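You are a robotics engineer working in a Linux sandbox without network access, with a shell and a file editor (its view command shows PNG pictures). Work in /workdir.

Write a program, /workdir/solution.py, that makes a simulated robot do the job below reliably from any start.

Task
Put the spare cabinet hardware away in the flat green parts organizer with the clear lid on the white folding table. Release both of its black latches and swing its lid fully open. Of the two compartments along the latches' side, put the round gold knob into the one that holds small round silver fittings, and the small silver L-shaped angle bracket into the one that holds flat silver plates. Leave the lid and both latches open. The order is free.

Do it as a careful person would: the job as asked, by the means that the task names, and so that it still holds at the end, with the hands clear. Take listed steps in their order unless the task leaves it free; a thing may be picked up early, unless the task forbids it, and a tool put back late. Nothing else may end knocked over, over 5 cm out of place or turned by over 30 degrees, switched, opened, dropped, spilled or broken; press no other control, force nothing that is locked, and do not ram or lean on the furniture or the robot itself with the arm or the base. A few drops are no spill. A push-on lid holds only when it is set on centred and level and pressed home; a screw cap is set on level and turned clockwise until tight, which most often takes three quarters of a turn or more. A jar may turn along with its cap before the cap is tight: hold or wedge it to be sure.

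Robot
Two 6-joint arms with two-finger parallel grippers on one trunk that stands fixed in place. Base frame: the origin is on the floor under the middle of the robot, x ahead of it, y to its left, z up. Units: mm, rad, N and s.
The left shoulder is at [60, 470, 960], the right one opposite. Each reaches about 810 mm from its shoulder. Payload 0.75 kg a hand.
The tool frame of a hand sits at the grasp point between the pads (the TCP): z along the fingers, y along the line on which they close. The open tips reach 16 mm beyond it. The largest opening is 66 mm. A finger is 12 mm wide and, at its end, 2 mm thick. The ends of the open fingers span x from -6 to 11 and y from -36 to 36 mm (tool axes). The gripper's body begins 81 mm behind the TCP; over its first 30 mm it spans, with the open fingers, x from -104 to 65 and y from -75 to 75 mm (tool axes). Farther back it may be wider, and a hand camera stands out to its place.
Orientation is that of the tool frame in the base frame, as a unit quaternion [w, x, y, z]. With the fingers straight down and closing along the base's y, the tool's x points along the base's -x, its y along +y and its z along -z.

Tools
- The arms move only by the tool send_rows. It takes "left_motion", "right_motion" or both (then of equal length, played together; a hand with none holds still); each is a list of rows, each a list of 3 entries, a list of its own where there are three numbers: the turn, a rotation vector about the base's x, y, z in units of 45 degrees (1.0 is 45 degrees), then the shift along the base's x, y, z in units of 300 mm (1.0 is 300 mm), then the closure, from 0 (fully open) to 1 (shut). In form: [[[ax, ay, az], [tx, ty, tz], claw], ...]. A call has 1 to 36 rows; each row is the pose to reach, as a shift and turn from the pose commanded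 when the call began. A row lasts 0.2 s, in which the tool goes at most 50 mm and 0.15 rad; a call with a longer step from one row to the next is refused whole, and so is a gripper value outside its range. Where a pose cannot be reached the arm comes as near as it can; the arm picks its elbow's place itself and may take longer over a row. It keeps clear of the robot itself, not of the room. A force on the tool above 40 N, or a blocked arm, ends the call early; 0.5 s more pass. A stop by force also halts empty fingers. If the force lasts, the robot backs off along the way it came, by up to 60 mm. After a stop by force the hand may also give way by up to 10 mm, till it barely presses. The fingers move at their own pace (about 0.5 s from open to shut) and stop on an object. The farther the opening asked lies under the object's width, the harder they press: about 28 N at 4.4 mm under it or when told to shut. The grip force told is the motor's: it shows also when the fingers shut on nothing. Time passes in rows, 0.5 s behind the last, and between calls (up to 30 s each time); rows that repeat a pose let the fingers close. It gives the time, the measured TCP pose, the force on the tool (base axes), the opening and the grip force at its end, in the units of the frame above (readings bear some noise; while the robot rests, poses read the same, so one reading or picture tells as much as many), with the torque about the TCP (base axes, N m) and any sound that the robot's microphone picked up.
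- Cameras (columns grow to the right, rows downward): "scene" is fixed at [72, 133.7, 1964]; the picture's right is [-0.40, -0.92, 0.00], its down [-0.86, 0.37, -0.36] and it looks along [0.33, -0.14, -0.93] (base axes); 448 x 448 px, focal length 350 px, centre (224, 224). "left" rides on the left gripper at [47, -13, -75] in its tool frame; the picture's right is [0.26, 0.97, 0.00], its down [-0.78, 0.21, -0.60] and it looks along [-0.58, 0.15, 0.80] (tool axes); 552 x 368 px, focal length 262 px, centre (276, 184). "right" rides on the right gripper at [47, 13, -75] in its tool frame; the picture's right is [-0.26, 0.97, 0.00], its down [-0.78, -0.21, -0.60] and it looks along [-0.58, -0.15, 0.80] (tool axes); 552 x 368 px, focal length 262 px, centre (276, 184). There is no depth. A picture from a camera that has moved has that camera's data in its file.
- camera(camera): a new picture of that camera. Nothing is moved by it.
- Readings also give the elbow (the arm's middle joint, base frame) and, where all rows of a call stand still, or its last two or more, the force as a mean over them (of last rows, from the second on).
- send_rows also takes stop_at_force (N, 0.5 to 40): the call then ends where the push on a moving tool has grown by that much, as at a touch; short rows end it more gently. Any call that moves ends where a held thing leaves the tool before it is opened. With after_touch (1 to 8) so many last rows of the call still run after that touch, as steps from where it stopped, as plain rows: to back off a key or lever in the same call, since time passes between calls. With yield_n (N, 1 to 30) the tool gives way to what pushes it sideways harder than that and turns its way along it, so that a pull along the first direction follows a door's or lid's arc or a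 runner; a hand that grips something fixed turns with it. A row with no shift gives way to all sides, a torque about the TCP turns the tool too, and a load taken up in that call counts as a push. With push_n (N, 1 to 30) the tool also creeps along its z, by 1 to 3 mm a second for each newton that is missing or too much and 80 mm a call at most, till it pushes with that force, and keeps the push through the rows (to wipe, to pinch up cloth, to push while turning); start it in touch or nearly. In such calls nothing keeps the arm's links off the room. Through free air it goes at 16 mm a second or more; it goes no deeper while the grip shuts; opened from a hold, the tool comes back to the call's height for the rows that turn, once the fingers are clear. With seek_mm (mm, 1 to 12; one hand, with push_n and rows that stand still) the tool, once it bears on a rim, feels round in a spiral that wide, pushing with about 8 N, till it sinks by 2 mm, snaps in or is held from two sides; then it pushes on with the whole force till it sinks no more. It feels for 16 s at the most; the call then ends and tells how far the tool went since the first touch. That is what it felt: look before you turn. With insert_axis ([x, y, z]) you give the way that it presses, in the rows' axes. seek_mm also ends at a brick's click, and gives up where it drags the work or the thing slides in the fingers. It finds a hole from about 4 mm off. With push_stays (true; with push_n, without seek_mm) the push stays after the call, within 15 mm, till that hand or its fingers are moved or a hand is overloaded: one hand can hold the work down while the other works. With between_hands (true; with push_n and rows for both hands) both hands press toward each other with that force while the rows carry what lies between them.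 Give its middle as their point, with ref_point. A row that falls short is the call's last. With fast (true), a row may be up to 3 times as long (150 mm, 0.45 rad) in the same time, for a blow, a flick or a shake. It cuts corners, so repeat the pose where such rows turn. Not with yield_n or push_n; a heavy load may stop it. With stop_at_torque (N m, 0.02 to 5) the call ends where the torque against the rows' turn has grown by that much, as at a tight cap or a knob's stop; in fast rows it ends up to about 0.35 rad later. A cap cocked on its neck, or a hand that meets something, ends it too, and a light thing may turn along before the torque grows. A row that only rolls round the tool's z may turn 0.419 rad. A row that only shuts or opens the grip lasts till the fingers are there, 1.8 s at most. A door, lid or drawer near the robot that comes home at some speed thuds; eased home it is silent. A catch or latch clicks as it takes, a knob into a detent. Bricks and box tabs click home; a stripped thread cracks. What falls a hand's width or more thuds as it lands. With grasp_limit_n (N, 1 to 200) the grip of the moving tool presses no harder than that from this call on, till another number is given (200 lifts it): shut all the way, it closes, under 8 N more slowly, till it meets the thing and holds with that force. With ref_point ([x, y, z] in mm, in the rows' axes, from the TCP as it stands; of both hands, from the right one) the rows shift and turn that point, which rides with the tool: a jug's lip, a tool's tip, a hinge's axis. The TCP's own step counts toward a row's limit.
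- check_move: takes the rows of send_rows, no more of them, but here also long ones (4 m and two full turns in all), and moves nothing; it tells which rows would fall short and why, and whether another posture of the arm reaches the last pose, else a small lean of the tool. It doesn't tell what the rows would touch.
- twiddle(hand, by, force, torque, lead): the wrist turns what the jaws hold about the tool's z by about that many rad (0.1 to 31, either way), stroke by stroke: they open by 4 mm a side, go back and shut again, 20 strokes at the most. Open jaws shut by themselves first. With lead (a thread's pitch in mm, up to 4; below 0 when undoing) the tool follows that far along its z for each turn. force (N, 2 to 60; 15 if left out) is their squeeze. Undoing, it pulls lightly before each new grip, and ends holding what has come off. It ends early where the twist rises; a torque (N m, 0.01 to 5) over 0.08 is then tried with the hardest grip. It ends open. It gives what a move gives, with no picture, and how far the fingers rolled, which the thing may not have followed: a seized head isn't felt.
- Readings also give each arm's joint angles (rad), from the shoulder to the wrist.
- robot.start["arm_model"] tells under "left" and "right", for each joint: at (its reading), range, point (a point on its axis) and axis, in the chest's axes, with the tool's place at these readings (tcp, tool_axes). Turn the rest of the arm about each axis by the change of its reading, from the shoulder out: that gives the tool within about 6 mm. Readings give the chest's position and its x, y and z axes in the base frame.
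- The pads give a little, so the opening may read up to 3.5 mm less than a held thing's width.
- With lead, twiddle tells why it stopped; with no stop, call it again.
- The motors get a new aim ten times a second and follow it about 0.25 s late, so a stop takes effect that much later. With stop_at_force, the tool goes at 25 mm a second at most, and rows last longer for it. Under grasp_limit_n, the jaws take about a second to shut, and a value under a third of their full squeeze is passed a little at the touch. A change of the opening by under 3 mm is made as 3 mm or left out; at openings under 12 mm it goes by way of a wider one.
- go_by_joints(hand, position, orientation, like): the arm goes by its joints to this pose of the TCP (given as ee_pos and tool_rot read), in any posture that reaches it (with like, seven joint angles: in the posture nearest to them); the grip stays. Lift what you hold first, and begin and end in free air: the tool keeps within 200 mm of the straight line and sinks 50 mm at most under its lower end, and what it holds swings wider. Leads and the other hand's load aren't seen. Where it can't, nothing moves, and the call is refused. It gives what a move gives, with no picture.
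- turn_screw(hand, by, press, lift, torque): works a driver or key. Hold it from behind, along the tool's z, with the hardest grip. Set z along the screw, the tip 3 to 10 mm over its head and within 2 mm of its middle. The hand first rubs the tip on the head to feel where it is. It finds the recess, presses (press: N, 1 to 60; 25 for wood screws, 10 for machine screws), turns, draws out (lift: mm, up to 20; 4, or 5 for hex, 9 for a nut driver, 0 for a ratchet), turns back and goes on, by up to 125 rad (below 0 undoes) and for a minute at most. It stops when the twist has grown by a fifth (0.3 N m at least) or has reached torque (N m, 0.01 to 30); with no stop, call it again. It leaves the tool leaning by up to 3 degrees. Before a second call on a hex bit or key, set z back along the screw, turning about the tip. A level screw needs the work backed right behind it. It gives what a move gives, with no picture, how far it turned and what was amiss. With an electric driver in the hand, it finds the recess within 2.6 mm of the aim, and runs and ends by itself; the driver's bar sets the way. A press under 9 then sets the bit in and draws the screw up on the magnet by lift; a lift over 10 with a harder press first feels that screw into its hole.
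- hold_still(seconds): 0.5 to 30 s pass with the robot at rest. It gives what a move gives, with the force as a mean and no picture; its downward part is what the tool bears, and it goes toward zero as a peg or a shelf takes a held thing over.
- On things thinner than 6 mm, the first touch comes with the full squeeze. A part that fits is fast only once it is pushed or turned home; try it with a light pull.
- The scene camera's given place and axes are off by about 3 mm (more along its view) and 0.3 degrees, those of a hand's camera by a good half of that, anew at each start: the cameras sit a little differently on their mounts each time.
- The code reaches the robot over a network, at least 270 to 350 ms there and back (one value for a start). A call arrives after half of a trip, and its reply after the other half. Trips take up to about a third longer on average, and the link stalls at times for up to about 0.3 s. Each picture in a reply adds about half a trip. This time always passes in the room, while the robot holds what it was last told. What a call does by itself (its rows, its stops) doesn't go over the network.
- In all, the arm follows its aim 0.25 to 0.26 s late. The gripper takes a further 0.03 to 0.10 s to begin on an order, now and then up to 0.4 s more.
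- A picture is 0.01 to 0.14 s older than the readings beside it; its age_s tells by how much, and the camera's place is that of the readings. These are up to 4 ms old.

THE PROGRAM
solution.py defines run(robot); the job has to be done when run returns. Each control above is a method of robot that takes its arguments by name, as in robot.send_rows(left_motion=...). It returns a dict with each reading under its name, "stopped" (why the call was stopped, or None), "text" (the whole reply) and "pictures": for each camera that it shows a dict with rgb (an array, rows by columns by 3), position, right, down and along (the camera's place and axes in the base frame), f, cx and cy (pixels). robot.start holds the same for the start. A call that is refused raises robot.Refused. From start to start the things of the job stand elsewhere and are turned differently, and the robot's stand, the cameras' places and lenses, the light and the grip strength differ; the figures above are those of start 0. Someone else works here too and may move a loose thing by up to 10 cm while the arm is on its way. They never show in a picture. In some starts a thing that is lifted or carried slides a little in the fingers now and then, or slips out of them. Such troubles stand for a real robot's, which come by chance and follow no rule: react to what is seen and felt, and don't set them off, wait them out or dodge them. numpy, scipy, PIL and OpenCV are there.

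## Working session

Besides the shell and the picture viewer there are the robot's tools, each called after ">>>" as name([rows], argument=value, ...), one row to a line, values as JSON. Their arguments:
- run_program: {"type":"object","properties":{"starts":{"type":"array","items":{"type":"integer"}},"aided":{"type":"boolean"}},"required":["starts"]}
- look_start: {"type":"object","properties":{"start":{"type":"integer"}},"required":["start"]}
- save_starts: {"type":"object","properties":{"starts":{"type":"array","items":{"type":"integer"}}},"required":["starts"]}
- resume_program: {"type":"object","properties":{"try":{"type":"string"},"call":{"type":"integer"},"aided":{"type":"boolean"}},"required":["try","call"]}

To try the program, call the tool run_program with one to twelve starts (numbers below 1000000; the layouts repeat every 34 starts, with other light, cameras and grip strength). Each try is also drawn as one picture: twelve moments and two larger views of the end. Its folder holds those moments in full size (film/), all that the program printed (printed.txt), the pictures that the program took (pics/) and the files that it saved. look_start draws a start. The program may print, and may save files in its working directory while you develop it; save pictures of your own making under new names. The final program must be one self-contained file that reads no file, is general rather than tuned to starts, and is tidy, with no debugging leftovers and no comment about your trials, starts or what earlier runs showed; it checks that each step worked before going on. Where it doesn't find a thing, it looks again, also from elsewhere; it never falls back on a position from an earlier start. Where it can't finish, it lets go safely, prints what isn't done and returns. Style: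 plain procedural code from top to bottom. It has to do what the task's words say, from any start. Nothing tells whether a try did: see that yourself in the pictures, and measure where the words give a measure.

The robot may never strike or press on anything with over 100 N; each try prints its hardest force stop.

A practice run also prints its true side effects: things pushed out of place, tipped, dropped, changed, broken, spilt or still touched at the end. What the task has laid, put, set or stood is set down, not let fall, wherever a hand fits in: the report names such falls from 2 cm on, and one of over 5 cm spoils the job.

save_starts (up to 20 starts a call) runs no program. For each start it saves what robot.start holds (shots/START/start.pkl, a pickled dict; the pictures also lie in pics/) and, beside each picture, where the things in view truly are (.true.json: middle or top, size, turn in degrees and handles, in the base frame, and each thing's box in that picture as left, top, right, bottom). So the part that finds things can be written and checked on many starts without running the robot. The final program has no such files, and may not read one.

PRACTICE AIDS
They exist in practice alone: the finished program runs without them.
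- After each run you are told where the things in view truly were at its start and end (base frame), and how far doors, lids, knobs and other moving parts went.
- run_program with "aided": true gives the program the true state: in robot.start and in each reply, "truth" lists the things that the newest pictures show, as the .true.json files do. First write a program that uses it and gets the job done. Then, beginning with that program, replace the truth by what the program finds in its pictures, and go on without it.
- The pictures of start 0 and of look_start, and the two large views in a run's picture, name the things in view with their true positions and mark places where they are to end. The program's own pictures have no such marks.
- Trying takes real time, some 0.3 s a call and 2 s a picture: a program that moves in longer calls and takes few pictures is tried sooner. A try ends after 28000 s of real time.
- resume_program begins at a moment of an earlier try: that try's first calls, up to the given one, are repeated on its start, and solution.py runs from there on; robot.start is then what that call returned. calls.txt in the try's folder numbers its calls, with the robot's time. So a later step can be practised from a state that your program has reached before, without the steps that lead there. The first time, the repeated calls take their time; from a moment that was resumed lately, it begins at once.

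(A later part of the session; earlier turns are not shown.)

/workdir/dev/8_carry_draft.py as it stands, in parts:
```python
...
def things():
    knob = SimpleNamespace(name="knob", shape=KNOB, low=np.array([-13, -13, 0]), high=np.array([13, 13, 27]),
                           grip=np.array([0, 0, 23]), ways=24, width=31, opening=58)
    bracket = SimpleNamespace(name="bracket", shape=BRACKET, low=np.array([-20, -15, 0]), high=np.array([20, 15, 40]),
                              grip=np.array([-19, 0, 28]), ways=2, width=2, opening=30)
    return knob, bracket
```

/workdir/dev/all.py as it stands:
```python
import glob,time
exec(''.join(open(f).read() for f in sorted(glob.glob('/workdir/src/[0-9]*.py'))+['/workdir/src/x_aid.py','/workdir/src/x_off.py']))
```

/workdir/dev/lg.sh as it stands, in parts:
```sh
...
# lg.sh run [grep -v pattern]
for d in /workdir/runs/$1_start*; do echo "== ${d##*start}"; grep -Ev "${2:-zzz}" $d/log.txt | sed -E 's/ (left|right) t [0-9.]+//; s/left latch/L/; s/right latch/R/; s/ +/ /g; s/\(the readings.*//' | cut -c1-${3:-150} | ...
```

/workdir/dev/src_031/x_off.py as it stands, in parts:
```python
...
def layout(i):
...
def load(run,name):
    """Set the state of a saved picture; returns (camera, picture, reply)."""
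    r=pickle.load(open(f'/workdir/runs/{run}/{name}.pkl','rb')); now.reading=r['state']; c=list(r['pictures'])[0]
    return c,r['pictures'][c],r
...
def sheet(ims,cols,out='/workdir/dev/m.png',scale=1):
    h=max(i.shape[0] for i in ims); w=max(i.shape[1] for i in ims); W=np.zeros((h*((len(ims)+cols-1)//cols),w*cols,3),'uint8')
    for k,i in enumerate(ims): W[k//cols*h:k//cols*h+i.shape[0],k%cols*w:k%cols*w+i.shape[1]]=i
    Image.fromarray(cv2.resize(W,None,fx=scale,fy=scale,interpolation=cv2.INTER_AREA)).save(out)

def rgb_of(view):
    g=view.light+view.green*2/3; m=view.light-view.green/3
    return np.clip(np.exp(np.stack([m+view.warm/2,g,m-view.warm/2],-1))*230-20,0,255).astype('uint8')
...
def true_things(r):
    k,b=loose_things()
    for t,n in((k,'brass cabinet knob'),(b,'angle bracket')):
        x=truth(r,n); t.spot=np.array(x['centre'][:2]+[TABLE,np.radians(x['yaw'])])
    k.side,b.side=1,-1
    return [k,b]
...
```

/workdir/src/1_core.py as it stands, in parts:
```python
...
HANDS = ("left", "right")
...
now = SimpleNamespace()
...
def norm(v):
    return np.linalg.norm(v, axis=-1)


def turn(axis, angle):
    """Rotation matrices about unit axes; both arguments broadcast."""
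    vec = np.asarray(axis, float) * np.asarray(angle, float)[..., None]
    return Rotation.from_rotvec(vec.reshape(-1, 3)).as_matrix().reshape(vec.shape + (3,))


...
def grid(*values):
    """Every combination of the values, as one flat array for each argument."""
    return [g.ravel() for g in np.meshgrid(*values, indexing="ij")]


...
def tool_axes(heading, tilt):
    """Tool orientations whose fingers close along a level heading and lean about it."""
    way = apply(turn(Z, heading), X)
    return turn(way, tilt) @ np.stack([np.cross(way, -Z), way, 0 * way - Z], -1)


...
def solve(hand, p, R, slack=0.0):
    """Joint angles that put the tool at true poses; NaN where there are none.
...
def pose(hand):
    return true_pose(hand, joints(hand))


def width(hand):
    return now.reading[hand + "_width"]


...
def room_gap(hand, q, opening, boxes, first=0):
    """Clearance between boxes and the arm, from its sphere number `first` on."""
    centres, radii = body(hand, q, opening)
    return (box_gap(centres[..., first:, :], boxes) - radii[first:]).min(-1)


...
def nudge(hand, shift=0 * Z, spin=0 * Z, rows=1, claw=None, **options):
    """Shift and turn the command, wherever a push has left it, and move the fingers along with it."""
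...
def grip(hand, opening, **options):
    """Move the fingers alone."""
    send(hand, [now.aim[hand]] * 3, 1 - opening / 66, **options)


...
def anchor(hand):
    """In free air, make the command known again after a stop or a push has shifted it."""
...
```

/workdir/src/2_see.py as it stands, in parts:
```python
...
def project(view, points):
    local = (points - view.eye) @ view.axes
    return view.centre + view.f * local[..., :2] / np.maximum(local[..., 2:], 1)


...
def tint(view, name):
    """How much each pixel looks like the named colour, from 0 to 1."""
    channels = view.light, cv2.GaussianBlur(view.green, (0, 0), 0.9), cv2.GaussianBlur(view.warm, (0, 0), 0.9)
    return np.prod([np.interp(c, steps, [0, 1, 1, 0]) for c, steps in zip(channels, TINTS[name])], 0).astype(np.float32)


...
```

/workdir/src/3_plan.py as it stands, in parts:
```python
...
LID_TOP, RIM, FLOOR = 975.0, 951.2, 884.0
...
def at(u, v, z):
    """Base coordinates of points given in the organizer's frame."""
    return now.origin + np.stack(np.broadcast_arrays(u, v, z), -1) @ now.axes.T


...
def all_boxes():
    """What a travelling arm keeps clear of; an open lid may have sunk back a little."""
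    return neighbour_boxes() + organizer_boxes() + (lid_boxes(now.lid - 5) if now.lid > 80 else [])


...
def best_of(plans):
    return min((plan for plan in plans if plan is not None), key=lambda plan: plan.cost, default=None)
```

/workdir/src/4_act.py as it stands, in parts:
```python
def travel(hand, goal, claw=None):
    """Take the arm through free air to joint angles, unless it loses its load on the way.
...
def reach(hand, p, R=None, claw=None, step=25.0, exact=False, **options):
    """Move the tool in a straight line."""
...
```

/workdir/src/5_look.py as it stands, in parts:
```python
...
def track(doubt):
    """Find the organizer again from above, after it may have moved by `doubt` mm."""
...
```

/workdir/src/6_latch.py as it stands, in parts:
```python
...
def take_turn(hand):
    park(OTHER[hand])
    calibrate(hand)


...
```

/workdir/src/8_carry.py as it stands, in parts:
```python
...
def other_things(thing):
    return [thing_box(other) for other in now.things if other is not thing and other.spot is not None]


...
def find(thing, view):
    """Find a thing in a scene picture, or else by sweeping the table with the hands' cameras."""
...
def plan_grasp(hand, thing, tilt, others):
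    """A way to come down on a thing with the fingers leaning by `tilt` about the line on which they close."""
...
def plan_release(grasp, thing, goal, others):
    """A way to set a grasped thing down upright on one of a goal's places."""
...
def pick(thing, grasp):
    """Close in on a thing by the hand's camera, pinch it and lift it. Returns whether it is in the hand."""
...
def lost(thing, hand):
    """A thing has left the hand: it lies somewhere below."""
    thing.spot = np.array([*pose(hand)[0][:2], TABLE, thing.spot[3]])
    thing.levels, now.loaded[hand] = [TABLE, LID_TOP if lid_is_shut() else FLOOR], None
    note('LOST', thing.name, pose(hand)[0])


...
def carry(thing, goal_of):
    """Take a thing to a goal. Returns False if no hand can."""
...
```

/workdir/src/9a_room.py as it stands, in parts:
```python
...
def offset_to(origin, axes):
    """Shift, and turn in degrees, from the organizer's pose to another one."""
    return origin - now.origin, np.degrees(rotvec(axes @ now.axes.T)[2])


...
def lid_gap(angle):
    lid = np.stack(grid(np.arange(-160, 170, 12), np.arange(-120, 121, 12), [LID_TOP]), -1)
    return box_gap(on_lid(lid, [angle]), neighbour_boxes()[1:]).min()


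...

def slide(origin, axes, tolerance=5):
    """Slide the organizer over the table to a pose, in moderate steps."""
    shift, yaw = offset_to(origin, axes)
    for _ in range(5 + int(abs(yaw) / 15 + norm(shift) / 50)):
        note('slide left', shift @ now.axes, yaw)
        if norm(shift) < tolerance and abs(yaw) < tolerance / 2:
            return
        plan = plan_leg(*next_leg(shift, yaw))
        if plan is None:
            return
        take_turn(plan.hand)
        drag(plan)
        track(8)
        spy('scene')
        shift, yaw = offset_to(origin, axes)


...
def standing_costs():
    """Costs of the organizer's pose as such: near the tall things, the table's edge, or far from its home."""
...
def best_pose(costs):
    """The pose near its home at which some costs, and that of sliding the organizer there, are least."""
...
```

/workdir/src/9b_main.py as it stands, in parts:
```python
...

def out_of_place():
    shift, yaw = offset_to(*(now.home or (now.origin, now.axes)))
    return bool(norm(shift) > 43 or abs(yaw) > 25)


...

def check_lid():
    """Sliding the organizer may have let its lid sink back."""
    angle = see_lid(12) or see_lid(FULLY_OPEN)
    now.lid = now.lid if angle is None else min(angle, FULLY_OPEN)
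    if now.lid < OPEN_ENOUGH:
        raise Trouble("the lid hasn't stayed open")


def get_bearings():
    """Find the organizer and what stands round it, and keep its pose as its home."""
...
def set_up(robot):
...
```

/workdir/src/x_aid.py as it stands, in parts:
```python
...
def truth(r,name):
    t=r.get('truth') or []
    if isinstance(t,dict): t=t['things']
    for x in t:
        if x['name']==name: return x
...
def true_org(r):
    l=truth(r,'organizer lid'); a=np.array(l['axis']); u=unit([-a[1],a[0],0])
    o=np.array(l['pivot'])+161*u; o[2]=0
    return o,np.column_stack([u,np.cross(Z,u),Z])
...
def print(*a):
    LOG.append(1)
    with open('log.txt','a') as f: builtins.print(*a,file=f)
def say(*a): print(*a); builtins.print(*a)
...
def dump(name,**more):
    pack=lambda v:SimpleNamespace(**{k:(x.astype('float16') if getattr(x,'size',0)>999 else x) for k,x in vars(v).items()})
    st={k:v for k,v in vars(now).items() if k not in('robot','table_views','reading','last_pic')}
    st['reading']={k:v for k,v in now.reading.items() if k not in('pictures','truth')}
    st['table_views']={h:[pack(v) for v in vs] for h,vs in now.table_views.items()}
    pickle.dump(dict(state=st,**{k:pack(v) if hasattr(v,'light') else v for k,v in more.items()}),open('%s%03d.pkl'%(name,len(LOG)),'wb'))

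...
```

```bash
cd /workdir; grep -v "sight\|above\|angles" runs/039_start37/log.txt | sed -E 's/ F \[[^]]*\]//; s/left latch//; s/right latch//; s/ +/ /g; s/np\.(int|float)64//g' | cut -c1-130 | awk '/ home /{f=1} f' | grep -v "^ *File\|^ *raise\|^ *\^\|^$" | head -60; echo; grep "carry\|^put\|spot\|best pose\|better" runs/039_start28/log.txt | cut -c1-130 | tail -22
```

```text
 home [-17.6 -23. 0. ] -54.92
 best pose 81.12 [-4.5 29.8 0. ] 6.00
 slide left [ 4.2 -2.2 0. ] -48.92
 leg [24.9 -2.3 0. ]
drag right t 422.7 tip [114.5 2.1 919.5] w 4.0 
dragged right t 427.1 tip [139. -0.7 919.8] w 4.0 
 TRUE 60 59 lid 105 moved [ 8.8 47.8] 55.3
 slide left [-19.4 1.4 0. ] -48.69
 leg [ 0. 0. -54.5]
drag right t 451.2 tip [ -1.2 84.6 925.2] w 3.7 
dragged right t 455.8 tip [ 32. 77.5 924.9] w 3.7 
 TRUE 60 60 lid 105 moved [ 3.3 40.7] 32.1
 slide left [-9.9 -3.8 0. ] -25.46
 leg [ 0. 0. -54.5]
drag right t 486.0 tip [ -1.5 84.7 925.4] w 4.0 
dragged right t 489.7 tip [ 18. 80.3 924.5] w 4.3 
 TRUE 60 60 lid 105 moved [-0.3 35.4] 20.5
 slide left [-2.4 -3.7 0. ] -13.72
 leg [ -2.4 -3.7 -29.9]
drag right t 526.4 tip [ -0.3 81.6 932.1] w 3.7 
dragged right t 529.4 tip [ 10.4 79.2 932.6] w 4.7 
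 TRUE 60 60 lid 102 moved [-3.4 33.1] 18.0
 slide left [-3. -3.9 0. ] -11.29
 leg [ -3. -3.9 -24.6]
drag right t 566.8 tip [ -0.5 81.4 932.1] w 3.7 
dragged right t 569.9 tip [ 7.5 78.9 932.1] w 4.7 
 TRUE 60 60 lid 100 moved [-3.5 34.5] 18.0
 slide left [-2.6 -4.5 0. ] -11.33
 leg [ -2.6 -4.5 -24.7]
drag right t 606.6 tip [ -0.1 81.7 931.8] w 3.7 
dragged right t 609.6 tip [ 8.3 78.8 931.4] w 4.3 
 TRUE 60 60 lid 97 moved [-3. 33.8] 15.9
 slide left [-2.3 -3.1 0. ] -9.32
 leg [ -2.3 -3.1 -20.3]
drag right t 647.7 tip [ -1.7 81.7 931.4] w 3.7 
dragged right t 650.3 tip [ 2. 82.8 931.7] w 4.0 
 TRUE 60 60 lid 98 moved [-7.3 33.4] 14.6
 slide left [ 2.3 -4.7 0. ] -8.16
 leg [ 2.3 -4.7 -17.8]
drag right t 684.3 tip [ -0.4 81.4 931.6] w 3.7 
dragged right t 686.9 tip [ 2.7 81. 931.8] w 4.0 
 TRUE 60 60 lid 97 moved [-10.8 34.2] 14.3
 home [ 2. -35.7 0. ] -13.74
 lid angle 97.38 1.00 96.38 1.00
Setback: the lid hasn't stayed open.
Traceback (most recent call last):
<run_path>.Trouble: the lid hasn't stayed open
 best pose 27.54 [-2.5 30.7 0. ] -8.00
 slide left [ 6. -5.9 0. ] -21.54
 leg [ 6. -5.9 -47. ]
 best pose 27.56 [-2.5 30.7 0. ] -8.00
 slide left [ 6.1 -5.9 0. ] -21.55
 leg [ 6.1 -5.9 -47. ]
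 best pose 27.54 [-2.5 30.7 0. ] -8.00
 slide left [ 6. -5.9 0. ] -21.54
 leg [ 6. -5.9 -47. ]

    spot bracket [650.3 653.9 880.    1.4] 497.48
    best pose 94.32 [-37.7 -28.1   0. ] -23.11
    better place knob 55.93 [576. 390. 880.]
    spot knob [641.1 575.6 880.    0. ] -272.01
    spot knob [632.  563.1 880.    0.7] 484.34
    spot bracket [ 200. -720.  880.    0.] -1000000.00
    spot bracket [651.9 654.7 880.    1.5] 517.60
    carry bracket left 27.73 32 [390.4  28.8 884.    7.5]
    spot bracket [653.3 651.1 880.    1.5] 697.84
    spot bracket [653.1 651.1 880.    1.4] 510.08
put left t 521.5 tip [ 96.  -46.5 911.4] F [0.1, -2.2, 10.6] w 1.3   
    spot bracket [394.3  23.9 884.    1.1] 343.96
    carry knob left 52.31 32 [501.4  -5.3 884.    4.8]
    spot knob [649.5 614.3 880.   -0.1] 695.42
    carry knob left 53.07 32 [501.4  -5.3 884.    5. ]
    spot knob [658.1 650.5 880.    0.8] 643.38
    carry knob left 48.78 32 [501.4  -5.3 884.    6.3]
    spot knob [656. 648. 880.   0.] 523.40
    spot knob [656.4 647.5 880.    0.3] 518.15
put left t 591.4 tip [ 82.1  64.7 923. ] F [-6.7, 6.7, -6.4] w 27.4   
    spot knob [500.5 -10.3 884.    0.1] 513.07
    best pose 27.41 [-30.7   2.2   0. ] -20.00
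```

```bash
cd /workdir; grep -v "sight\|above\|angles\|^set\|^pressed\|^lean\|^open\|to tab\|at thing\|gripped\|leg" runs/039_start28/log.txt | sed -E 's/ F \[[^]]*\]//; s/left latch//; s/right latch//; s/ +/ /g; s/np\.(int|float)64//g' | cut -c1-100 | tr '\n' ';'
```

```text
 organizer 34487.46 [0.31, 0.87]; silver 0.45 0.04; spot knob [500.9 310.5 880. 0.9] 424.07; spot bracket [441.2 308.2 880. 6.5] 586.96; best pose 159.00 [-74.7 6. 0. ] -36.00; delivery knob inf; better place knob 40.05 [636. 555. 880.]; carry knob left 4.25 -16 [636. 555. 880. 0.9]; spot knob [502.6 306.6 880. 0.4] 560.22; spot knob [503.6 306.3 880. 0.5] 469.23;put left t 96.2 tip [-488.3 192.4 890.2] w 28.9 ; TRUE 0 0 lid -0 moved [0. 0.] 0.0; spot knob [635.5 554.6 880. 0.1] 583.02; delivery knob 21.32; delivery bracket inf; better place bracket 64.83 [666. 645. 880.]; carry bracket left 11.49 -24 [666. 645. 880. 7.8]; spot bracket [445.5 300.6 880. 0.2] 642.66; spot bracket [445.2 299.7 880. 0.2] 510.25;put left t 135.3 tip [-555.1 230. 894.3] w 1.4 ; TRUE 0 0 lid -0 moved [0. 0.] 0.0; spot bracket [656.8 645.2 880. 1.5] 658.70; delivery bracket 34.00; slide left [-74.4 5.7 0. ] -35.92;drag left t 149.4 tip [-49.3 -92.3 976.3] w 0.0 ;dragged left t 154.3 tip [-133.3 -58.4 976.1] w 0.0 ; TRUE 0 0 lid -0 moved [-68.2 18.8] -12.1; slide left [ -4.1 -14.7 0. ] -23.86;drag right t 173.2 tip [123.6 -29.9 979.3] w 0.0 ;dragged right t 177.6 tip [ 96.9 -90.8 979. ] w 0.0 ; TRUE 0 0 lid -0 moved [-90.7 -15.3] -23.9; slide left [ 5.8 25.7 0. ] -12.16;drag left t 194.0 tip [-125.7 1.1 977.4] w 0.0 ;dragged left t 196.5 tip [-116.9 52.3 978.3] w 0.0 ; TRUE 0 0 lid -0 moved [-72.7 6.4] -34.4; slide left [-0.9 -2.4 0. ] -1.98; spread 1 left 34.85 40.51; TRUE 0 0 lid -0 moved [-57.6 3.5] -35.0;shut 6.1 left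 t 229.0 tip [159.1 72.8 979.5] w 0.0 ; latch 1 0.00; spread 1 left 37.51 40.51; TRUE 0 26 lid -0 moved [-48.8 -0.6] -36.2;shut 6.8 left t 251.3 tip [177.5 65. 968.8] w 0.0 stopped in row 6 (left hand): the held thing left ; latch 1 55.00; spread 1 left 39.20 40.51;flat left t 283.8 tip [193.5 65. 959.8] w 0.0 ; TRUE 0 59 lid -0 moved [-65.4 -16.1] -28.8; latch 1 60.00; spread -1 left 10.97 21.14; TRUE 26 59 lid -0 moved [-65.1 -15.6] -28.6;shut 4.4 left t 309.8 tip [152.9 -56.7 978.7] w 0.0 ; latch -1 30.00; spread -1 left 15.81 30.73;flat left t 326.0 tip [194.7 -68.3 943.1] w 0.0 ; TRUE 60 59 lid -0 moved [-35.8 -38.1] -23.7; latch -1 60.00; spot knob [630.3 562.3 880. 0.2] 493.21; spot bracket [703.9 539.4 880. 1.1] -484.46; spot bracket [650.3 653.9 880. 1.4] 497.48; best pose 94.32 [-37.7 -28.1 0. ] -23.11; delivery knob 51.30; better place knob 55.93 [576. 390. 880.]; delivery bracket 27.65; slide left [-4.3 8. 0. ] -0.04;drag left t 395.9 tip [ 1.3 -0.2 977.9] w 0.0 ;dragged left t 398.7 tip [ -0.5 8.2 977.8] w 0.0 ; TRUE 60 59 lid -0 moved [-34.1 -30.7] -23.9; slide left [-2.4 -0.3 0. ] 0.04; lift right 11.88 ('tilt', (22)) ('roll', (-1)) ('last', (20.0)); TRUE 60 59 lid 0 moved [-34.3 -28.7] -23.1;pinch right t 432.9 tip [161.4 -0.2 952.3] w 58.0 ;raised right t 434.8 tip [ 137.4 1.3 1054.2] w 58.0 ; TRUE 60 59 lid 20 moved [-37.7 -27.3] -23.9; lid angle 19.00 0.95 19.00 0.95; swing left 28.31 ('last', 104.5) ('u', (120)) ('v', (-85));swung 103.6 left t 457.4 tip [-227. -87.1 1226.1] w 0.0 ; TRUE 60 59 lid 104 moved [-37.7 -27.3] -23.9; lid angle 104.14 1.00 104.14 1.00; silver 0.71 0.15; spot knob [641.1 575.6 880. 0. ] -272.01; spot knob [632. 563.1 880. 0.7] 484.34; spot bracket [ 200. -720. 880. 0.] -1000000.00; spot bracket [651.9 654.7 880. 1.5] 517.60; carry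 bracket left 27.73 32 [390.4 28.8 884. 7.5]; spot bracket [653.3 651.1 880. 1.5] 697.84; spot bracket [653.1 651.1 880. 1.4] 510.08;put left t 521.5 tip [ 96. -46.5 911.4] w 1.3 ; TRUE 60 59 lid 104 moved [-37.7 -27.3] -23.9; spot bracket [394.3 23.9 884. 1.1] 343.96; carry knob left 52.31 32 [501.4 -5.3 884. 4.8]; spot knob [649.5 614.3 880. -0.1] 695.42; carry knob left 53.07 32 [501.4 -5.3 884. 5. ]; spot knob [658.1 650.5 880. 0.8] 643.38; carry knob left 48.78 32 [501.4 -5.3 884. 6.3]; spot knob [656. 648. 880. 0.] 523.40; spot knob [656.4 647.5 880. 0.3] 518.15;put left t 591.4 tip [ 82.1 64.7 923. ] w 27.4 ; TRUE 60 59 lid 104 moved [-37.7 -27.3] -23.9; spot knob [500.5 -10.3 884. 0.1] 513.07; check latch -1 60.00; check latch 1 60.00; home [23.8 39.4 0. ] 23.48; best pose 27.41 [-30.7 2.2 0. ] -20.00; slide left [-5.3 29.1 0. ] 3.48;drag left t 620.6 tip [ -3. 36.1 923.2] w 3.8 ;dragged left t 624.1 tip [ -8.2 65.3 922.7] w 3.8 ; TRUE 60 59 lid 105 moved [-27.8 0.6] -20.2; slide left [-2.2 0.3 0. ] 0.04; home [27.4 8.7 0. ] 20.02; lid angle 104.14 1.00 104.14 1.00; TRUE 60 59 lid 105 moved [-27.8 0.6] -20.2;cpu 162 t 638;
```

View /workdir/runs/039_start28/film.png

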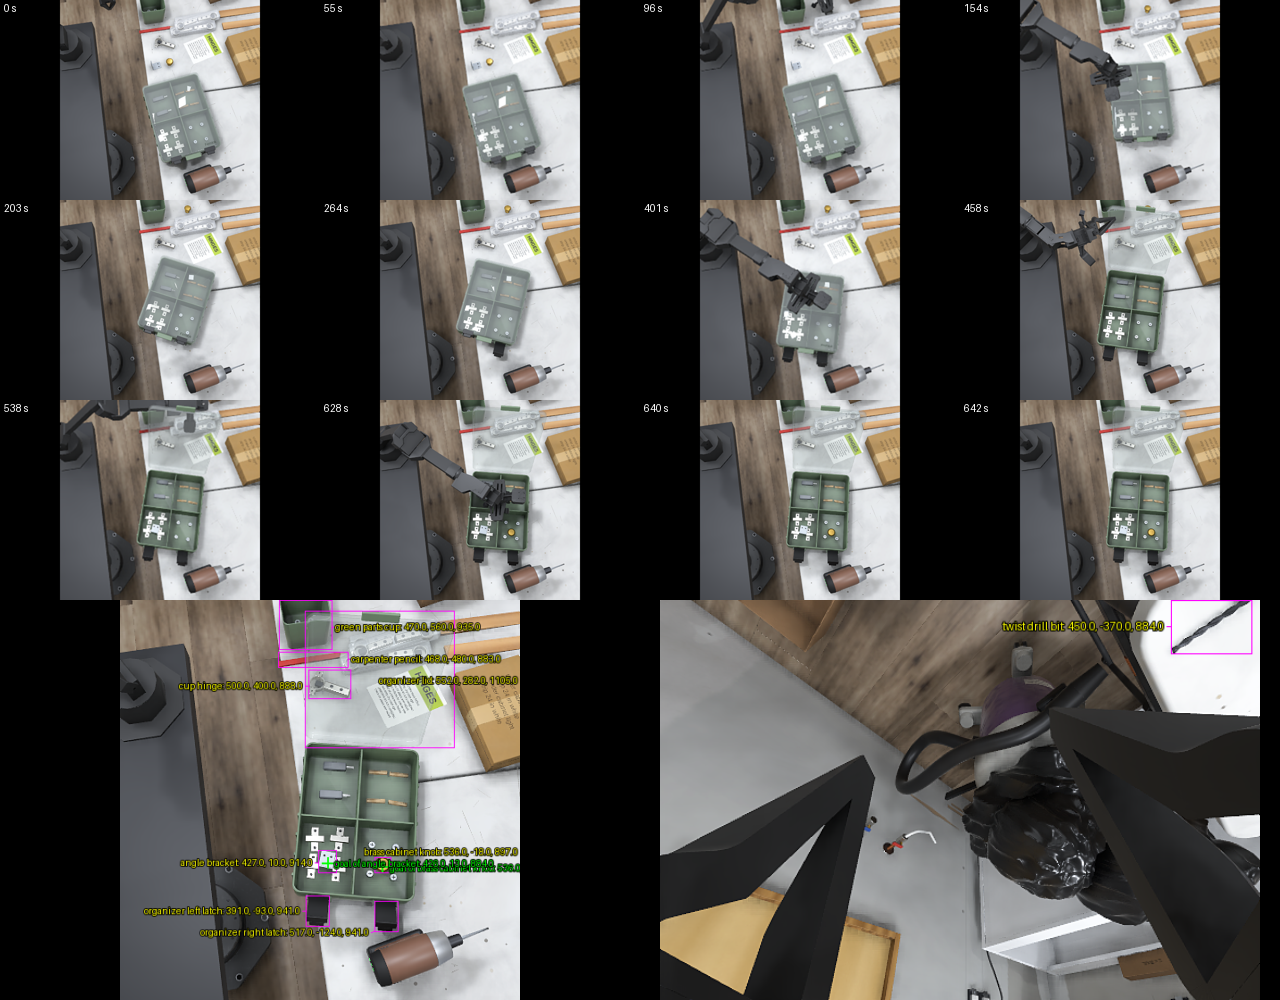

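```bash
cd /workdir; python - <<'E'
s=open('src/9a_room.py').read()
s=s.replace('''def slide(origin, axes, tolerance=5):
    """Slide the organizer over the table to a pose, in moderate steps."""''','''def slide(origin, axes, far_enough=lambda: False):
    """Slide the organizer over the table to a pose, in moderate steps."""''')
s=s.replace("if norm(shift) < tolerance and abs(yaw) < tolerance / 2:","if norm(shift) < 5 and abs(yaw) < 2.5 or far_enough():")
open('src/9a_room.py','w').write(s)
s=open('src/9b_main.py').read()
old=s[s.index("def out_of_place"):s.index("def check_lid")]
new='''def out_of_place(margin=0):
    shift, yaw = offset_to(*(now.home or (now.origin, now.axes)))
    return bool(norm(shift) > 44 - margin or abs(yaw) > 26 - margin)


def set_back():
    """Slide the organizer back toward where it stood, if it has got too far from there."""
    def costs():
        yield from standing_costs()
        shift, yaw = offset_to(*now.home)
        yield 10 * max(norm(shift) - 34, 0) + 10 * max(abs(yaw) - 20, 0) + abs(offset_to(*present)[1])

    for _ in range(2):
        if now.home is not None:
            track(6)
            note('home', offset_to(*now.home)[0] @ now.axes, offset_to(*now.home)[1])
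        if not out_of_place():
            return
        present = now.origin, now.axes
        slide(*best_pose(costs), lambda: not out_of_place(3) and lid_gap(now.lid) > 5)


'''
s=s.replace(old,new)
open('src/9b_main.py','w').write(s)
E
cat > dev/p16.py <<'E'
exec(open('/workdir/dev/all.py').read())
import sys
def note(*a): pass
K=float(sys.argv[1])
def compartment(thing):
    u, v, drop = grid([-24, 0, 24], [-14, 0, 14], [0, 10, 24])
    return SimpleNamespace(places=at(74.5 + u, 57 * thing.side + v, FLOOR + thing.rest + drop), level=FLOOR,
                           dislike=0.2 * np.hypot(u, v) + 0.05 * drop ** 2 +K*(drop>20)+ 0.03 * np.abs(u * v))
for i in [4,7,8,11,13,22,24,26,28,3,2,16,27,30,31,32]:
    r=layout(i); now.things=true_things(r); now.home=now.origin,now.axes
    out=[]
    for stage in (0,1):
        if stage: now.latch={-1:60,1:60}
        now.origin,now.axes=best_pose(working_costs)
        s,y=offset_to(*now.home); out.append('%s %.0f'%(np.round(-s@now.home[1])[:2],-y))
    now.lid=105
    for t in now.things:
        best=(np.inf,)
        for h in HANDS:
            for tilt in range(-48,49,8):
                p=plan_release(SimpleNamespace(hand=h,R=tool_axes(t.spot[3],np.radians(tilt))),t,compartment(t),[])
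                if p: best=min(best,(round(p.cost+0.012*tilt**2),h[0],round(p.p[-1,2]-FLOOR-t.rest-t.grip[2])))
        out.append(str(best))
    print(i,*out,flush=True)
E
export OMP_NUM_THREADS=1; (timeout 570 python dev/p16.py 0 > dev/a0.txt 2>&1 & timeout 570 python dev/p16.py 40 > dev/a1.txt 2>&1; wait); paste dev/a0.txt dev/a1.txt | sed -E 's/ +/ /g'
```

```text
4 [-31. -42.] -14 [-31. -42.] -14 (7, 'l', 0) (0, 'l', 0)	4 [-31. -42.] -14 [-31. -42.] -14 (7, 'l', 0) (0, 'l', 0)
7 [ -8. -43.] -22 [ -8. -43.] -22 (5, 'r', 0) (1, 'r', 0)	7 [ -8. -43.] -22 [ -8. -43.] -22 (5, 'r', 0) (1, 'r', 0)
8 [ -0. -29.] -34 [ -0. -29.] -34 (2, 'r', 0) (1, 'r', 0)	8 [ -0. -29.] -34 [ -0. -29.] -34 (2, 'r', 0) (1, 'r', 0)
11 [ -2. -47.] -14 [ -2. -47.] -14 (3, 'r', 0) (0, 'r', 0)	11 [ -2. -47.] -14 [ -2. -47.] -14 (3, 'r', 0) (0, 'r', 0)
13 [ -8. -61.] -28 [ -8. -61.] -28 (1, 'r', 0) (1, 'r', 0)	13 [ -8. -61.] -28 [ -8. -61.] -28 (1, 'r', 0) (1, 'r', 0)
22 [-21. -20.] -20 [-21. -20.] -20 (6, 'r', 0) (0, 'r', 0)	22 [-21. -20.] -20 [-21. -20.] -20 (6, 'r', 0) (0, 'r', 0)
24 [ -8. -43.] -22 [ -8. -43.] -22 (8, 'r', 0) (1, 'r', 0)	24 [ -8. -43.] -22 [ -8. -43.] -22 (8, 'r', 0) (1, 'r', 0)
26 [-73. 7.] -56 [-73. 7.] -56 (6, 'r', 0) (0, 'r', 0)	26 [-73. 7.] -56 [-73. 7.] -56 (6, 'r', 0) (0, 'r', 0)
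28 [-30. -4.] -28 [-30. -4.] -28 (21, 'r', 10) (4, 'l', 0)	28 [-30. -4.] -28 [-30. -4.] -28 (21, 'r', 10) (4, 'l', 0)
3 [ 4. 32.] 56 [ 4. 32.] 56 (0, 'r', 0) (1, 'r', 0)	3 [ 4. 32.] 56 [ 4. 32.] 56 (0, 'r', 0) (1, 'r', 0)
```

```bash
cd /workdir; sed -i 's/0.05 \* drop \*\* 2/0.08 * drop ** 2/' src/8_carry.py; cat > dev/e25.py <<'E'

def dev_start(robot):
    if 'truth' in robot.start: now.true0=true_org(robot.start)
    pickle.dump(robot.start,open('start.pkl','wb'))
    class Wrap:
        def __getattr__(s,k): return getattr(robot,k)
        def camera(s,**k): now.last_pic=robot.camera(**k); return now.last_pic
    now.robot=Wrap(); now.last_pic=robot.start
def run(robot):
    set_up(robot); dev_start(robot); get_bearings(); view=track(4)
    for t in now.things: find(t,view)
    b=now.things[1]; place=np.array([now.edge+95,b.spot[1]+10,0])
    if abs(now.things[0].spot[1]-b.spot[1])<90: carry(now.things[0],lid_top)
    rng=np.random.default_rng(int(abs(b.spot[0])*10))
    try:
      for k in range(7):
        for attempt in range(6):
            g=best_of(plan_grasp(h,b,tilt,other_things(b)) for h in HANDS for tilt in (0,-16,16))
            if g is None: say('no grasp',b.spot); return
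            take_turn(g.hand)
            if pick(b,g): break
        else:
            say('not picked'); return
        say('picked at attempt',attempt,'w',width(g.hand))
        hand=g.hand; R=pose(hand)[1]
        a=[0,0,25,45,60,70,70][k]; hd=rng.uniform(0,2*np.pi)
        for _ in range(40):
            hd+=0.4; R2=turn(turn(Z,hd)@X,np.radians(a))@R; q=solve(hand,place+[0,0,1000],R2)
            if np.isfinite(q).all() and room_gap(hand,q,20,all_boxes())>25: break
        reach(hand,pose(hand)[0]+50*Z); travel(hand,q)
        nudge(hand,np.array([15,15,0.]),rows=1,claw=0.5); 
        lost(b,hand); anchor(hand)
        v=track(4); x=truth(now.last_pic,'angle bracket'); say('drop',a,x and {k:x[k] for k in x if k not in('name','box')})
        find(b,v); say(' found',b.spot)
    except Trouble as e: say(e)
E
./mk e25
```

```text
(no output)
```

>>> run_program(starts=[20,25], aided=true)

```text
start 20: the program ran to its end; ended at 231 s after 141 calls; force stops 0; side effects: bracket was dropped, not set down; angle bracket was let fall 9 cm into its place; picture: runs/040_start20/film.png
truly, at the start (base frame, mm): organizer left latch middle [245.0, -102.0, 957.0], turned to 0.0 degrees (shut 0.0, open 60.0); organizer right latch middle [248.0, -232.0, 957.0], turned to 0.0 degrees (shut 0.0, open 60.0); organizer lid middle [404.0, -164.0, 970.0], turned to -0.0 degrees (shut 0.0, open 105.0); brass cabinet knob middle [401.0, 67.0, 893.0], turned 91.0 degrees; organizer's front right compartment top [331.0, -222.0, 884.0], turned -87.0 degrees; angle bracket middle [307.0, 60.0, 900.0], turned 80.0 degrees; organizer's front left compartment top [329.0, -108.0, 884.0], turned -87.0 degrees; impact driver middle [380.0, -450.0, 1018.0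], turned 10.0 degrees; impact driver chuck middle [459.0, -436.0, 1071.0], turned to 0.0 degrees (shut 0.0, open 360.0); impact driver battery middle [385.0, -449.0, 908.0], turned 10.0 degrees; plinth clip pack middle [400.0, 440.0, 896.0], turned 0.0 degrees; green parts cup middle [320.0, 310.0, 935.0], turned -90.0 degrees; impact driver battery release catch middle [444.0, -439.0, 908.0], turned to -0.0 degrees (shut 0.0, open 14.0); lid middle [550.0, -640.0, 1120.0], turned -90.0 degrees; cam fitting middle [305.0, 325.0, 890.0], turned -95.0 degrees; cam fitting middle [335.0, 325.0, 890.0], turned -93.0 degrees
truly, at the end (base frame, mm): organizer left latch middle [245.0, -102.0, 957.0], turned to 0.0 degrees (shut 0.0, open 60.0); organizer right latch middle [248.0, -232.0, 957.0], turned to 0.0 degrees (shut 0.0, open 60.0); organizer lid middle [404.0, -164.0, 970.0], turned to -0.0 degrees (shut 0.0, open 105.0); brass cabinet knob middle [318.0, -79.0, 987.0], turned 76.0 degrees; organizer's front right compartment top [331.0, -222.0, 884.0], turned -87.0 degrees; angle bracket middle [333.0, 89.0, 895.0], turned 105.0 degrees; organizer's front left compartment top [329.0, -108.0, 884.0], turned -87.0 degrees; impact driver middle [380.0, -450.0, 1018.0], turned 10.0 degrees; impact driver battery middle [385.0, -449.0, 908.0], turned 10.0 degrees; twist drill bit middle [300.0, -620.0, 884.0], turned -90.0 degrees; impact driver chuck middle [459.0, -436.0, 1071.0], turned to 0.0 degrees (shut 0.0, open 360.0); impact driver battery release catch middle [444.0, -439.0, 908.0], turned to -0.0 degrees (shut 0.0, open 14.0); water bottle middle [550.0, -640.0, 1001.0], turned -90.0 degrees; lid middle [550.0, -640.0, 1120.0], turned -90.0 degrees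; fluted dowel middle [455.0, -244.0, 889.0], turned -92.0 degrees; blue drill middle [730.0, -530.0, 1018.0], turned -28.0 degrees
truly, parts that move: organizer left latch turns from 0 (shut) to 60 (open) degrees: 0 at the start, 0 to 0 on the way, 0 at the end; organizer right latch turns from 0 (shut) to 60 (open) degrees: 0 at the start, 0 to 0 on the way, 0 at the end; organizer lid turns from 0 (shut) to 105 (open) degrees: -0 at the start, -0 to -0 on the way, -0 at the end; impact driver chuck turns from 0 (shut) to 360 (open) degrees: 0 at the start, 0 to 0 on the way, 0 at the end; impact driver battery release catch turns from 0 (shut) to 14 (open) degrees: -0 at the start, -0 to -0 on the way, -0 at the end; open hinge carton front flap turns from 0 (shut) to 120 (open) degrees: 61.9 at the start, 61.9 to 61.9 on the way, 61.9 at the end; open hinge carton right flap turns from 0 (shut) to 120 (open) degrees: 92 at the start, 92 to 92 on the way, 92 at the end
picked at attempt 0 w 1.5
drop 0 {'centre': [335.0, 94.0, 900.0], 'size': [40.0, 30.0, 40.0], 'yaw': 82.0, 'tilt': 0, 'foot_top_z': [880.0, 920.0]}
 found [344.9  97.5 880.    1.3]
picked at attempt 0 w 1.5
drop 0 {'centre': [339.0, 98.0, 900.0], 'size': [40.0, 30.0, 40.0], 'yaw': 83.0, 'tilt': 0, 'foot_top_z': [880.0, 920.0]}
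 found [349.5 101.9 880.    1.4]
picked at attempt 0 w 1.5
drop 25 {'centre': [320.0, 98.0, 900.0], 'size': [40.0, 30.0, 40.0], 'yaw': 86.0, 'tilt': 0, 'foot_top_z': [880.0, 920.0]}
 found [329.8 101.8 880.    1.4]
picked at attempt 0 w 1.5
drop 45 {'centre': [310.0, 87.0, 900.0], 'size': [40.0, 30.0, 40.0], 'yaw': 93.0, 'tilt': 0, 'foot_top_z': [880.0, 920.0]}
 found [318.7  90.6 880.    1.6]
picked at attempt 0 w 1.5
drop 60 {'centre': [333.0, 89.0, 895.0], 'size': [40.0, 30.0, 40.0], 'yaw': 105.0, 'tilt': 90, 'foot_top_z': [880.0, 910.0]}
 found [ 539.9 -637.6  880.     3.8]
no grasp [ 539.9 -637.6  880.     3.8]

start 25: the program ran to its end; ended at 300 s after 170 calls; force stops 0; side effects: bracket was dropped, not set down; angle bracket was let fall 9 cm into its place; picture: runs/040_start25/film.png
truly, at the start (base frame, mm): organizer left latch middle [233.0, -51.0, 957.0], turned to 0.0 degrees (shut 0.0, open 60.0); organizer right latch middle [231.0, -181.0, 957.0], turned to 0.0 degrees (shut 0.0, open 60.0); organizer lid middle [390.0, -119.0, 970.0], turned to -0.0 degrees (shut 0.0, open 105.0); brass cabinet knob middle [405.0, 52.0, 893.0], turned -142.0 degrees; angle bracket middle [312.0, 73.0, 900.0], turned 115.0 degrees; impact driver middle [380.0, -450.0, 1018.0], turned 10.0 degrees; impact driver chuck middle [459.0, -436.0, 1071.0], turned to 0.0 degrees (shut 0.0, open 360.0); impact driver battery middle [385.0, -449.0, 908.0], turned 10.0 degrees; plinth clip pack middle [400.0, 440.0, 896.0], turned 0.0 degrees; green parts cup middle [320.0, 310.0, 935.0], turned -90.0 degrees; lid middle [550.0, -640.0, 1120.0], turned -90.0 degrees; cam fitting middle [305.0, 325.0, 890.0], turned -95.0 degrees; cam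 fitting middle [335.0, 325.0, 890.0], turned -93.0 degrees; twist drill bit middle [300.0, -620.0, 884.0], turned -90.0 degrees; cam fitting middle [304.0, 296.0, 890.0], turned -88.0 degrees; cam fitting middle [336.0, 294.0, 890.0], turned -93.0 degrees
truly, at the end (base frame, mm): organizer left latch middle [233.0, -51.0, 957.0], turned to 0.0 degrees (shut 0.0, open 60.0); organizer right latch middle [231.0, -181.0, 957.0], turned to 0.0 degrees (shut 0.0, open 60.0); organizer lid middle [390.0, -119.0, 970.0], turned to -0.0 degrees (shut 0.0, open 105.0); brass cabinet knob middle [301.0, -35.0, 987.0], turned -142.0 degrees; organizer's front right compartment top [315.0, -175.0, 884.0], turned -89.0 degrees; angle bracket middle [315.0, 94.0, 895.0], turned 147.0 degrees; impact driver middle [380.0, -450.0, 1018.0], turned 10.0 degrees; twist drill bit middle [300.0, -620.0, 884.0], turned -90.0 degrees; impact driver battery middle [385.0, -449.0, 908.0], turned 10.0 degrees; impact driver chuck middle [459.0, -436.0, 1071.0], turned to 0.0 degrees (shut 0.0, open 360.0); impact driver battery release catch middle [444.0, -439.0, 908.0], turned to -0.0 degrees (shut 0.0, open 14.0); water bottle middle [550.0, -640.0, 1001.0], turned -90.0 degrees; lid middle [550.0, -640.0, 1120.0], turned -90.0 degrees; plinth clip pack middle [400.0, 440.0, 896.0], turned 0.0 degrees; blue drill middle [730.0, -530.0, 1018.0], turned -28.0 degrees; green parts cup middle [320.0, 310.0, 935.0], turned -90.0 degrees
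truly, parts that move: organizer left latch turns from 0 (shut) to 60 (open) degrees: 0 at the start, 0 to 0 on the way, 0 at the end; organizer right latch turns from 0 (shut) to 60 (open) degrees: 0 at the start, 0 to 0 on the way, 0 at the end; organizer lid turns from 0 (shut) to 105 (open) degrees: -0 at the start, -0 to -0 on the way, -0 at the end; impact driver chuck turns from 0 (shut) to 360 (open) degrees: 0 at the start, 0 to 0 on the way, 0 at the end; impact driver trigger slides from 0 (shut) to 8 (open) mm: -0 at the start, -0 to -0 on the way, -0 at the end; open hinge carton front flap turns from 0 (shut) to 120 (open) degrees: 61.9 at the start, 61.9 to 61.9 on the way, 61.9 at the end; open hinge carton right flap turns from 0 (shut) to 120 (open) degrees: 92 at the start, 92 to 92 on the way, 92 at the end; impact driver battery release catch turns from 0 (shut) to 14 (open) degrees: -0 at the start, -0 to -0 on the way, -0 at the end
picked at attempt 0 w 1.4
drop 0 {'centre': [324.0, 87.0, 900.0], 'size': [40.0, 30.0, 40.0], 'yaw': 139.0, 'tilt': 0, 'foot_top_z': [880.0, 920.0]}
 found [325.   93.6 880.    2.5]
picked at attempt 0 w 1.4
drop 0 {'centre': [318.0, 106.0, 900.0], 'size': [40.0, 30.0, 40.0], 'yaw': 144.0, 'tilt': 0, 'foot_top_z': [880.0, 920.0]}
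 found [321.6 111.7 880.    2.4]
picked at attempt 0 w 1.4
drop 25 {'centre': [333.0, 100.0, 900.0], 'size': [40.0, 30.0, 40.0], 'yaw': 155.0, 'tilt': 0, 'foot_top_z': [880.0, 920.0]}
 found [335.6 104.5 880.    2.6]
picked at attempt 0 w 1.4
drop 45 {'centre': [326.0, 77.0, 900.0], 'size': [40.0, 30.0, 40.0], 'yaw': 144.0, 'tilt': 0, 'foot_top_z': [880.0, 920.0]}
 found [328.4  81.7 880.    2.4]
picked at attempt 1 w 1.4
drop 60 {'centre': [350.0, 101.0, 900.0], 'size': [40.0, 30.0, 40.0], 'yaw': 138.0, 'tilt': 0, 'foot_top_z': [880.0, 920.0]}
 found [352.7 107.3 880.    2.4]
picked at attempt 0 w 1.4
drop 70 {'centre': [315.0, 94.0, 895.0], 'size': [40.0, 30.0, 40.0], 'yaw': 147.0, 'tilt': 90, 'foot_top_z': [880.0, 910.0]}
 found [ 535.6 -635.6  880.     3.8]
no grasp [ 535.6 -635.6  880.     3.8]
```

```bash
cd /workdir; cat > dev/v17.py <<'E'
exec(open('/workdir/dev/all.py').read())
ims=[]
for run in ('040_start20','040_start25'):
    for f in sorted(glob.glob(f'/workdir/runs/{run}/spot*.pkl')):
        d=pickle.load(open(f,'rb')); t=d['true']
        if not t or not t['tilt']: continue
        v=SimpleNamespace(**{k:(x.astype('float32') if getattr(x,'size',0)>999 else x) for k,x in d['view'].items()})
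        c=project(v,np.array(t['centre'])); r=int(55*v.f/norm(v.eye-t['centre']))
        im=cv2.getRectSubPix(rgb_of(v),(2*r,2*r),tuple(map(float,c))); s=cv2.getRectSubPix((255*tint(v,'steel')).astype('uint8'),(2*r,2*r),tuple(map(float,c)))
        print(f[-24:],v.size,d['radius'],t['centre'],t['yaw'])
        ims.append(np.vstack([cv2.resize(im,(160,160),interpolation=cv2.INTER_CUBIC),cv2.resize(s,(160,160))[...,None].repeat(3,-1)]))
sheet(ims[:16],8)
E
python dev/v17.py
```

```text
/040_start20/spot066.pkl [448 448] 130 [333.0, 89.0, 895.0] 105.0
/040_start20/spot067.pkl [552 368] 2000 [333.0, 89.0, 895.0] 105.0
/040_start20/spot068.pkl [552 368] 2000 [333.0, 89.0, 895.0] 105.0
/040_start20/spot069.pkl [552 368] 2000 [333.0, 89.0, 895.0] 105.0
/040_start20/spot070.pkl [552 368] 2000 [333.0, 89.0, 895.0] 105.0
/040_start20/spot071.pkl [552 368] 2000 [333.0, 89.0, 895.0] 105.0
/040_start20/spot072.pkl [552 368] 2000 [333.0, 89.0, 895.0] 105.0
/040_start20/spot073.pkl [552 368] 2000 [333.0, 89.0, 895.0] 105.0
/040_start20/spot074.pkl [552 368] 2000 [333.0, 89.0, 895.0] 105.0
/040_start20/spot075.pkl [552 368] 2000 [333.0, 89.0, 895.0] 105.0
/040_start20/spot076.pkl [552 368] 2000 [333.0, 89.0, 895.0] 105.0
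/040_start20/spot077.pkl [552 368] 2000 [333.0, 89.0, 895.0] 105.0
/040_start25/spot079.pkl [448 448] 130 [315.0, 94.0, 895.0] 147.0
/040_start25/spot080.pkl [552 368] 2000 [315.0, 94.0, 895.0] 147.0
/040_start25/spot081.pkl [552 368] 2000 [315.0, 94.0, 895.0] 147.0
/040_start25/spot082.pkl [552 368] 2000 [315.0, 94.0, 895.0] 147.0
/040_start25/spot083.pkl [552 368] 2000 [315.0, 94.0, 895.0] 147.0
/040_start25/spot084.pkl [552 368] 2000 [315.0, 94.0, 895.0] 147.0
/040_start25/spot085.pkl [552 368] 2000 [315.0, 94.0, 895.0] 147.0
/040_start25/spot086.pkl [552 368] 2000 [315.0, 94.0, 895.0] 147.0
/040_start25/spot087.pkl [552 368] 2000 [315.0, 94.0, 895.0] 147.0
/040_start25/spot089.pkl [552 368] 2000 [315.0, 94.0, 895.0] 147.0
/040_start25/spot090.pkl [552 368] 2000 [315.0, 94.0, 895.0] 147.0
/040_start25/spot091.pkl [552 368] 2000 [315.0, 94.0, 895.0] 147.0
```

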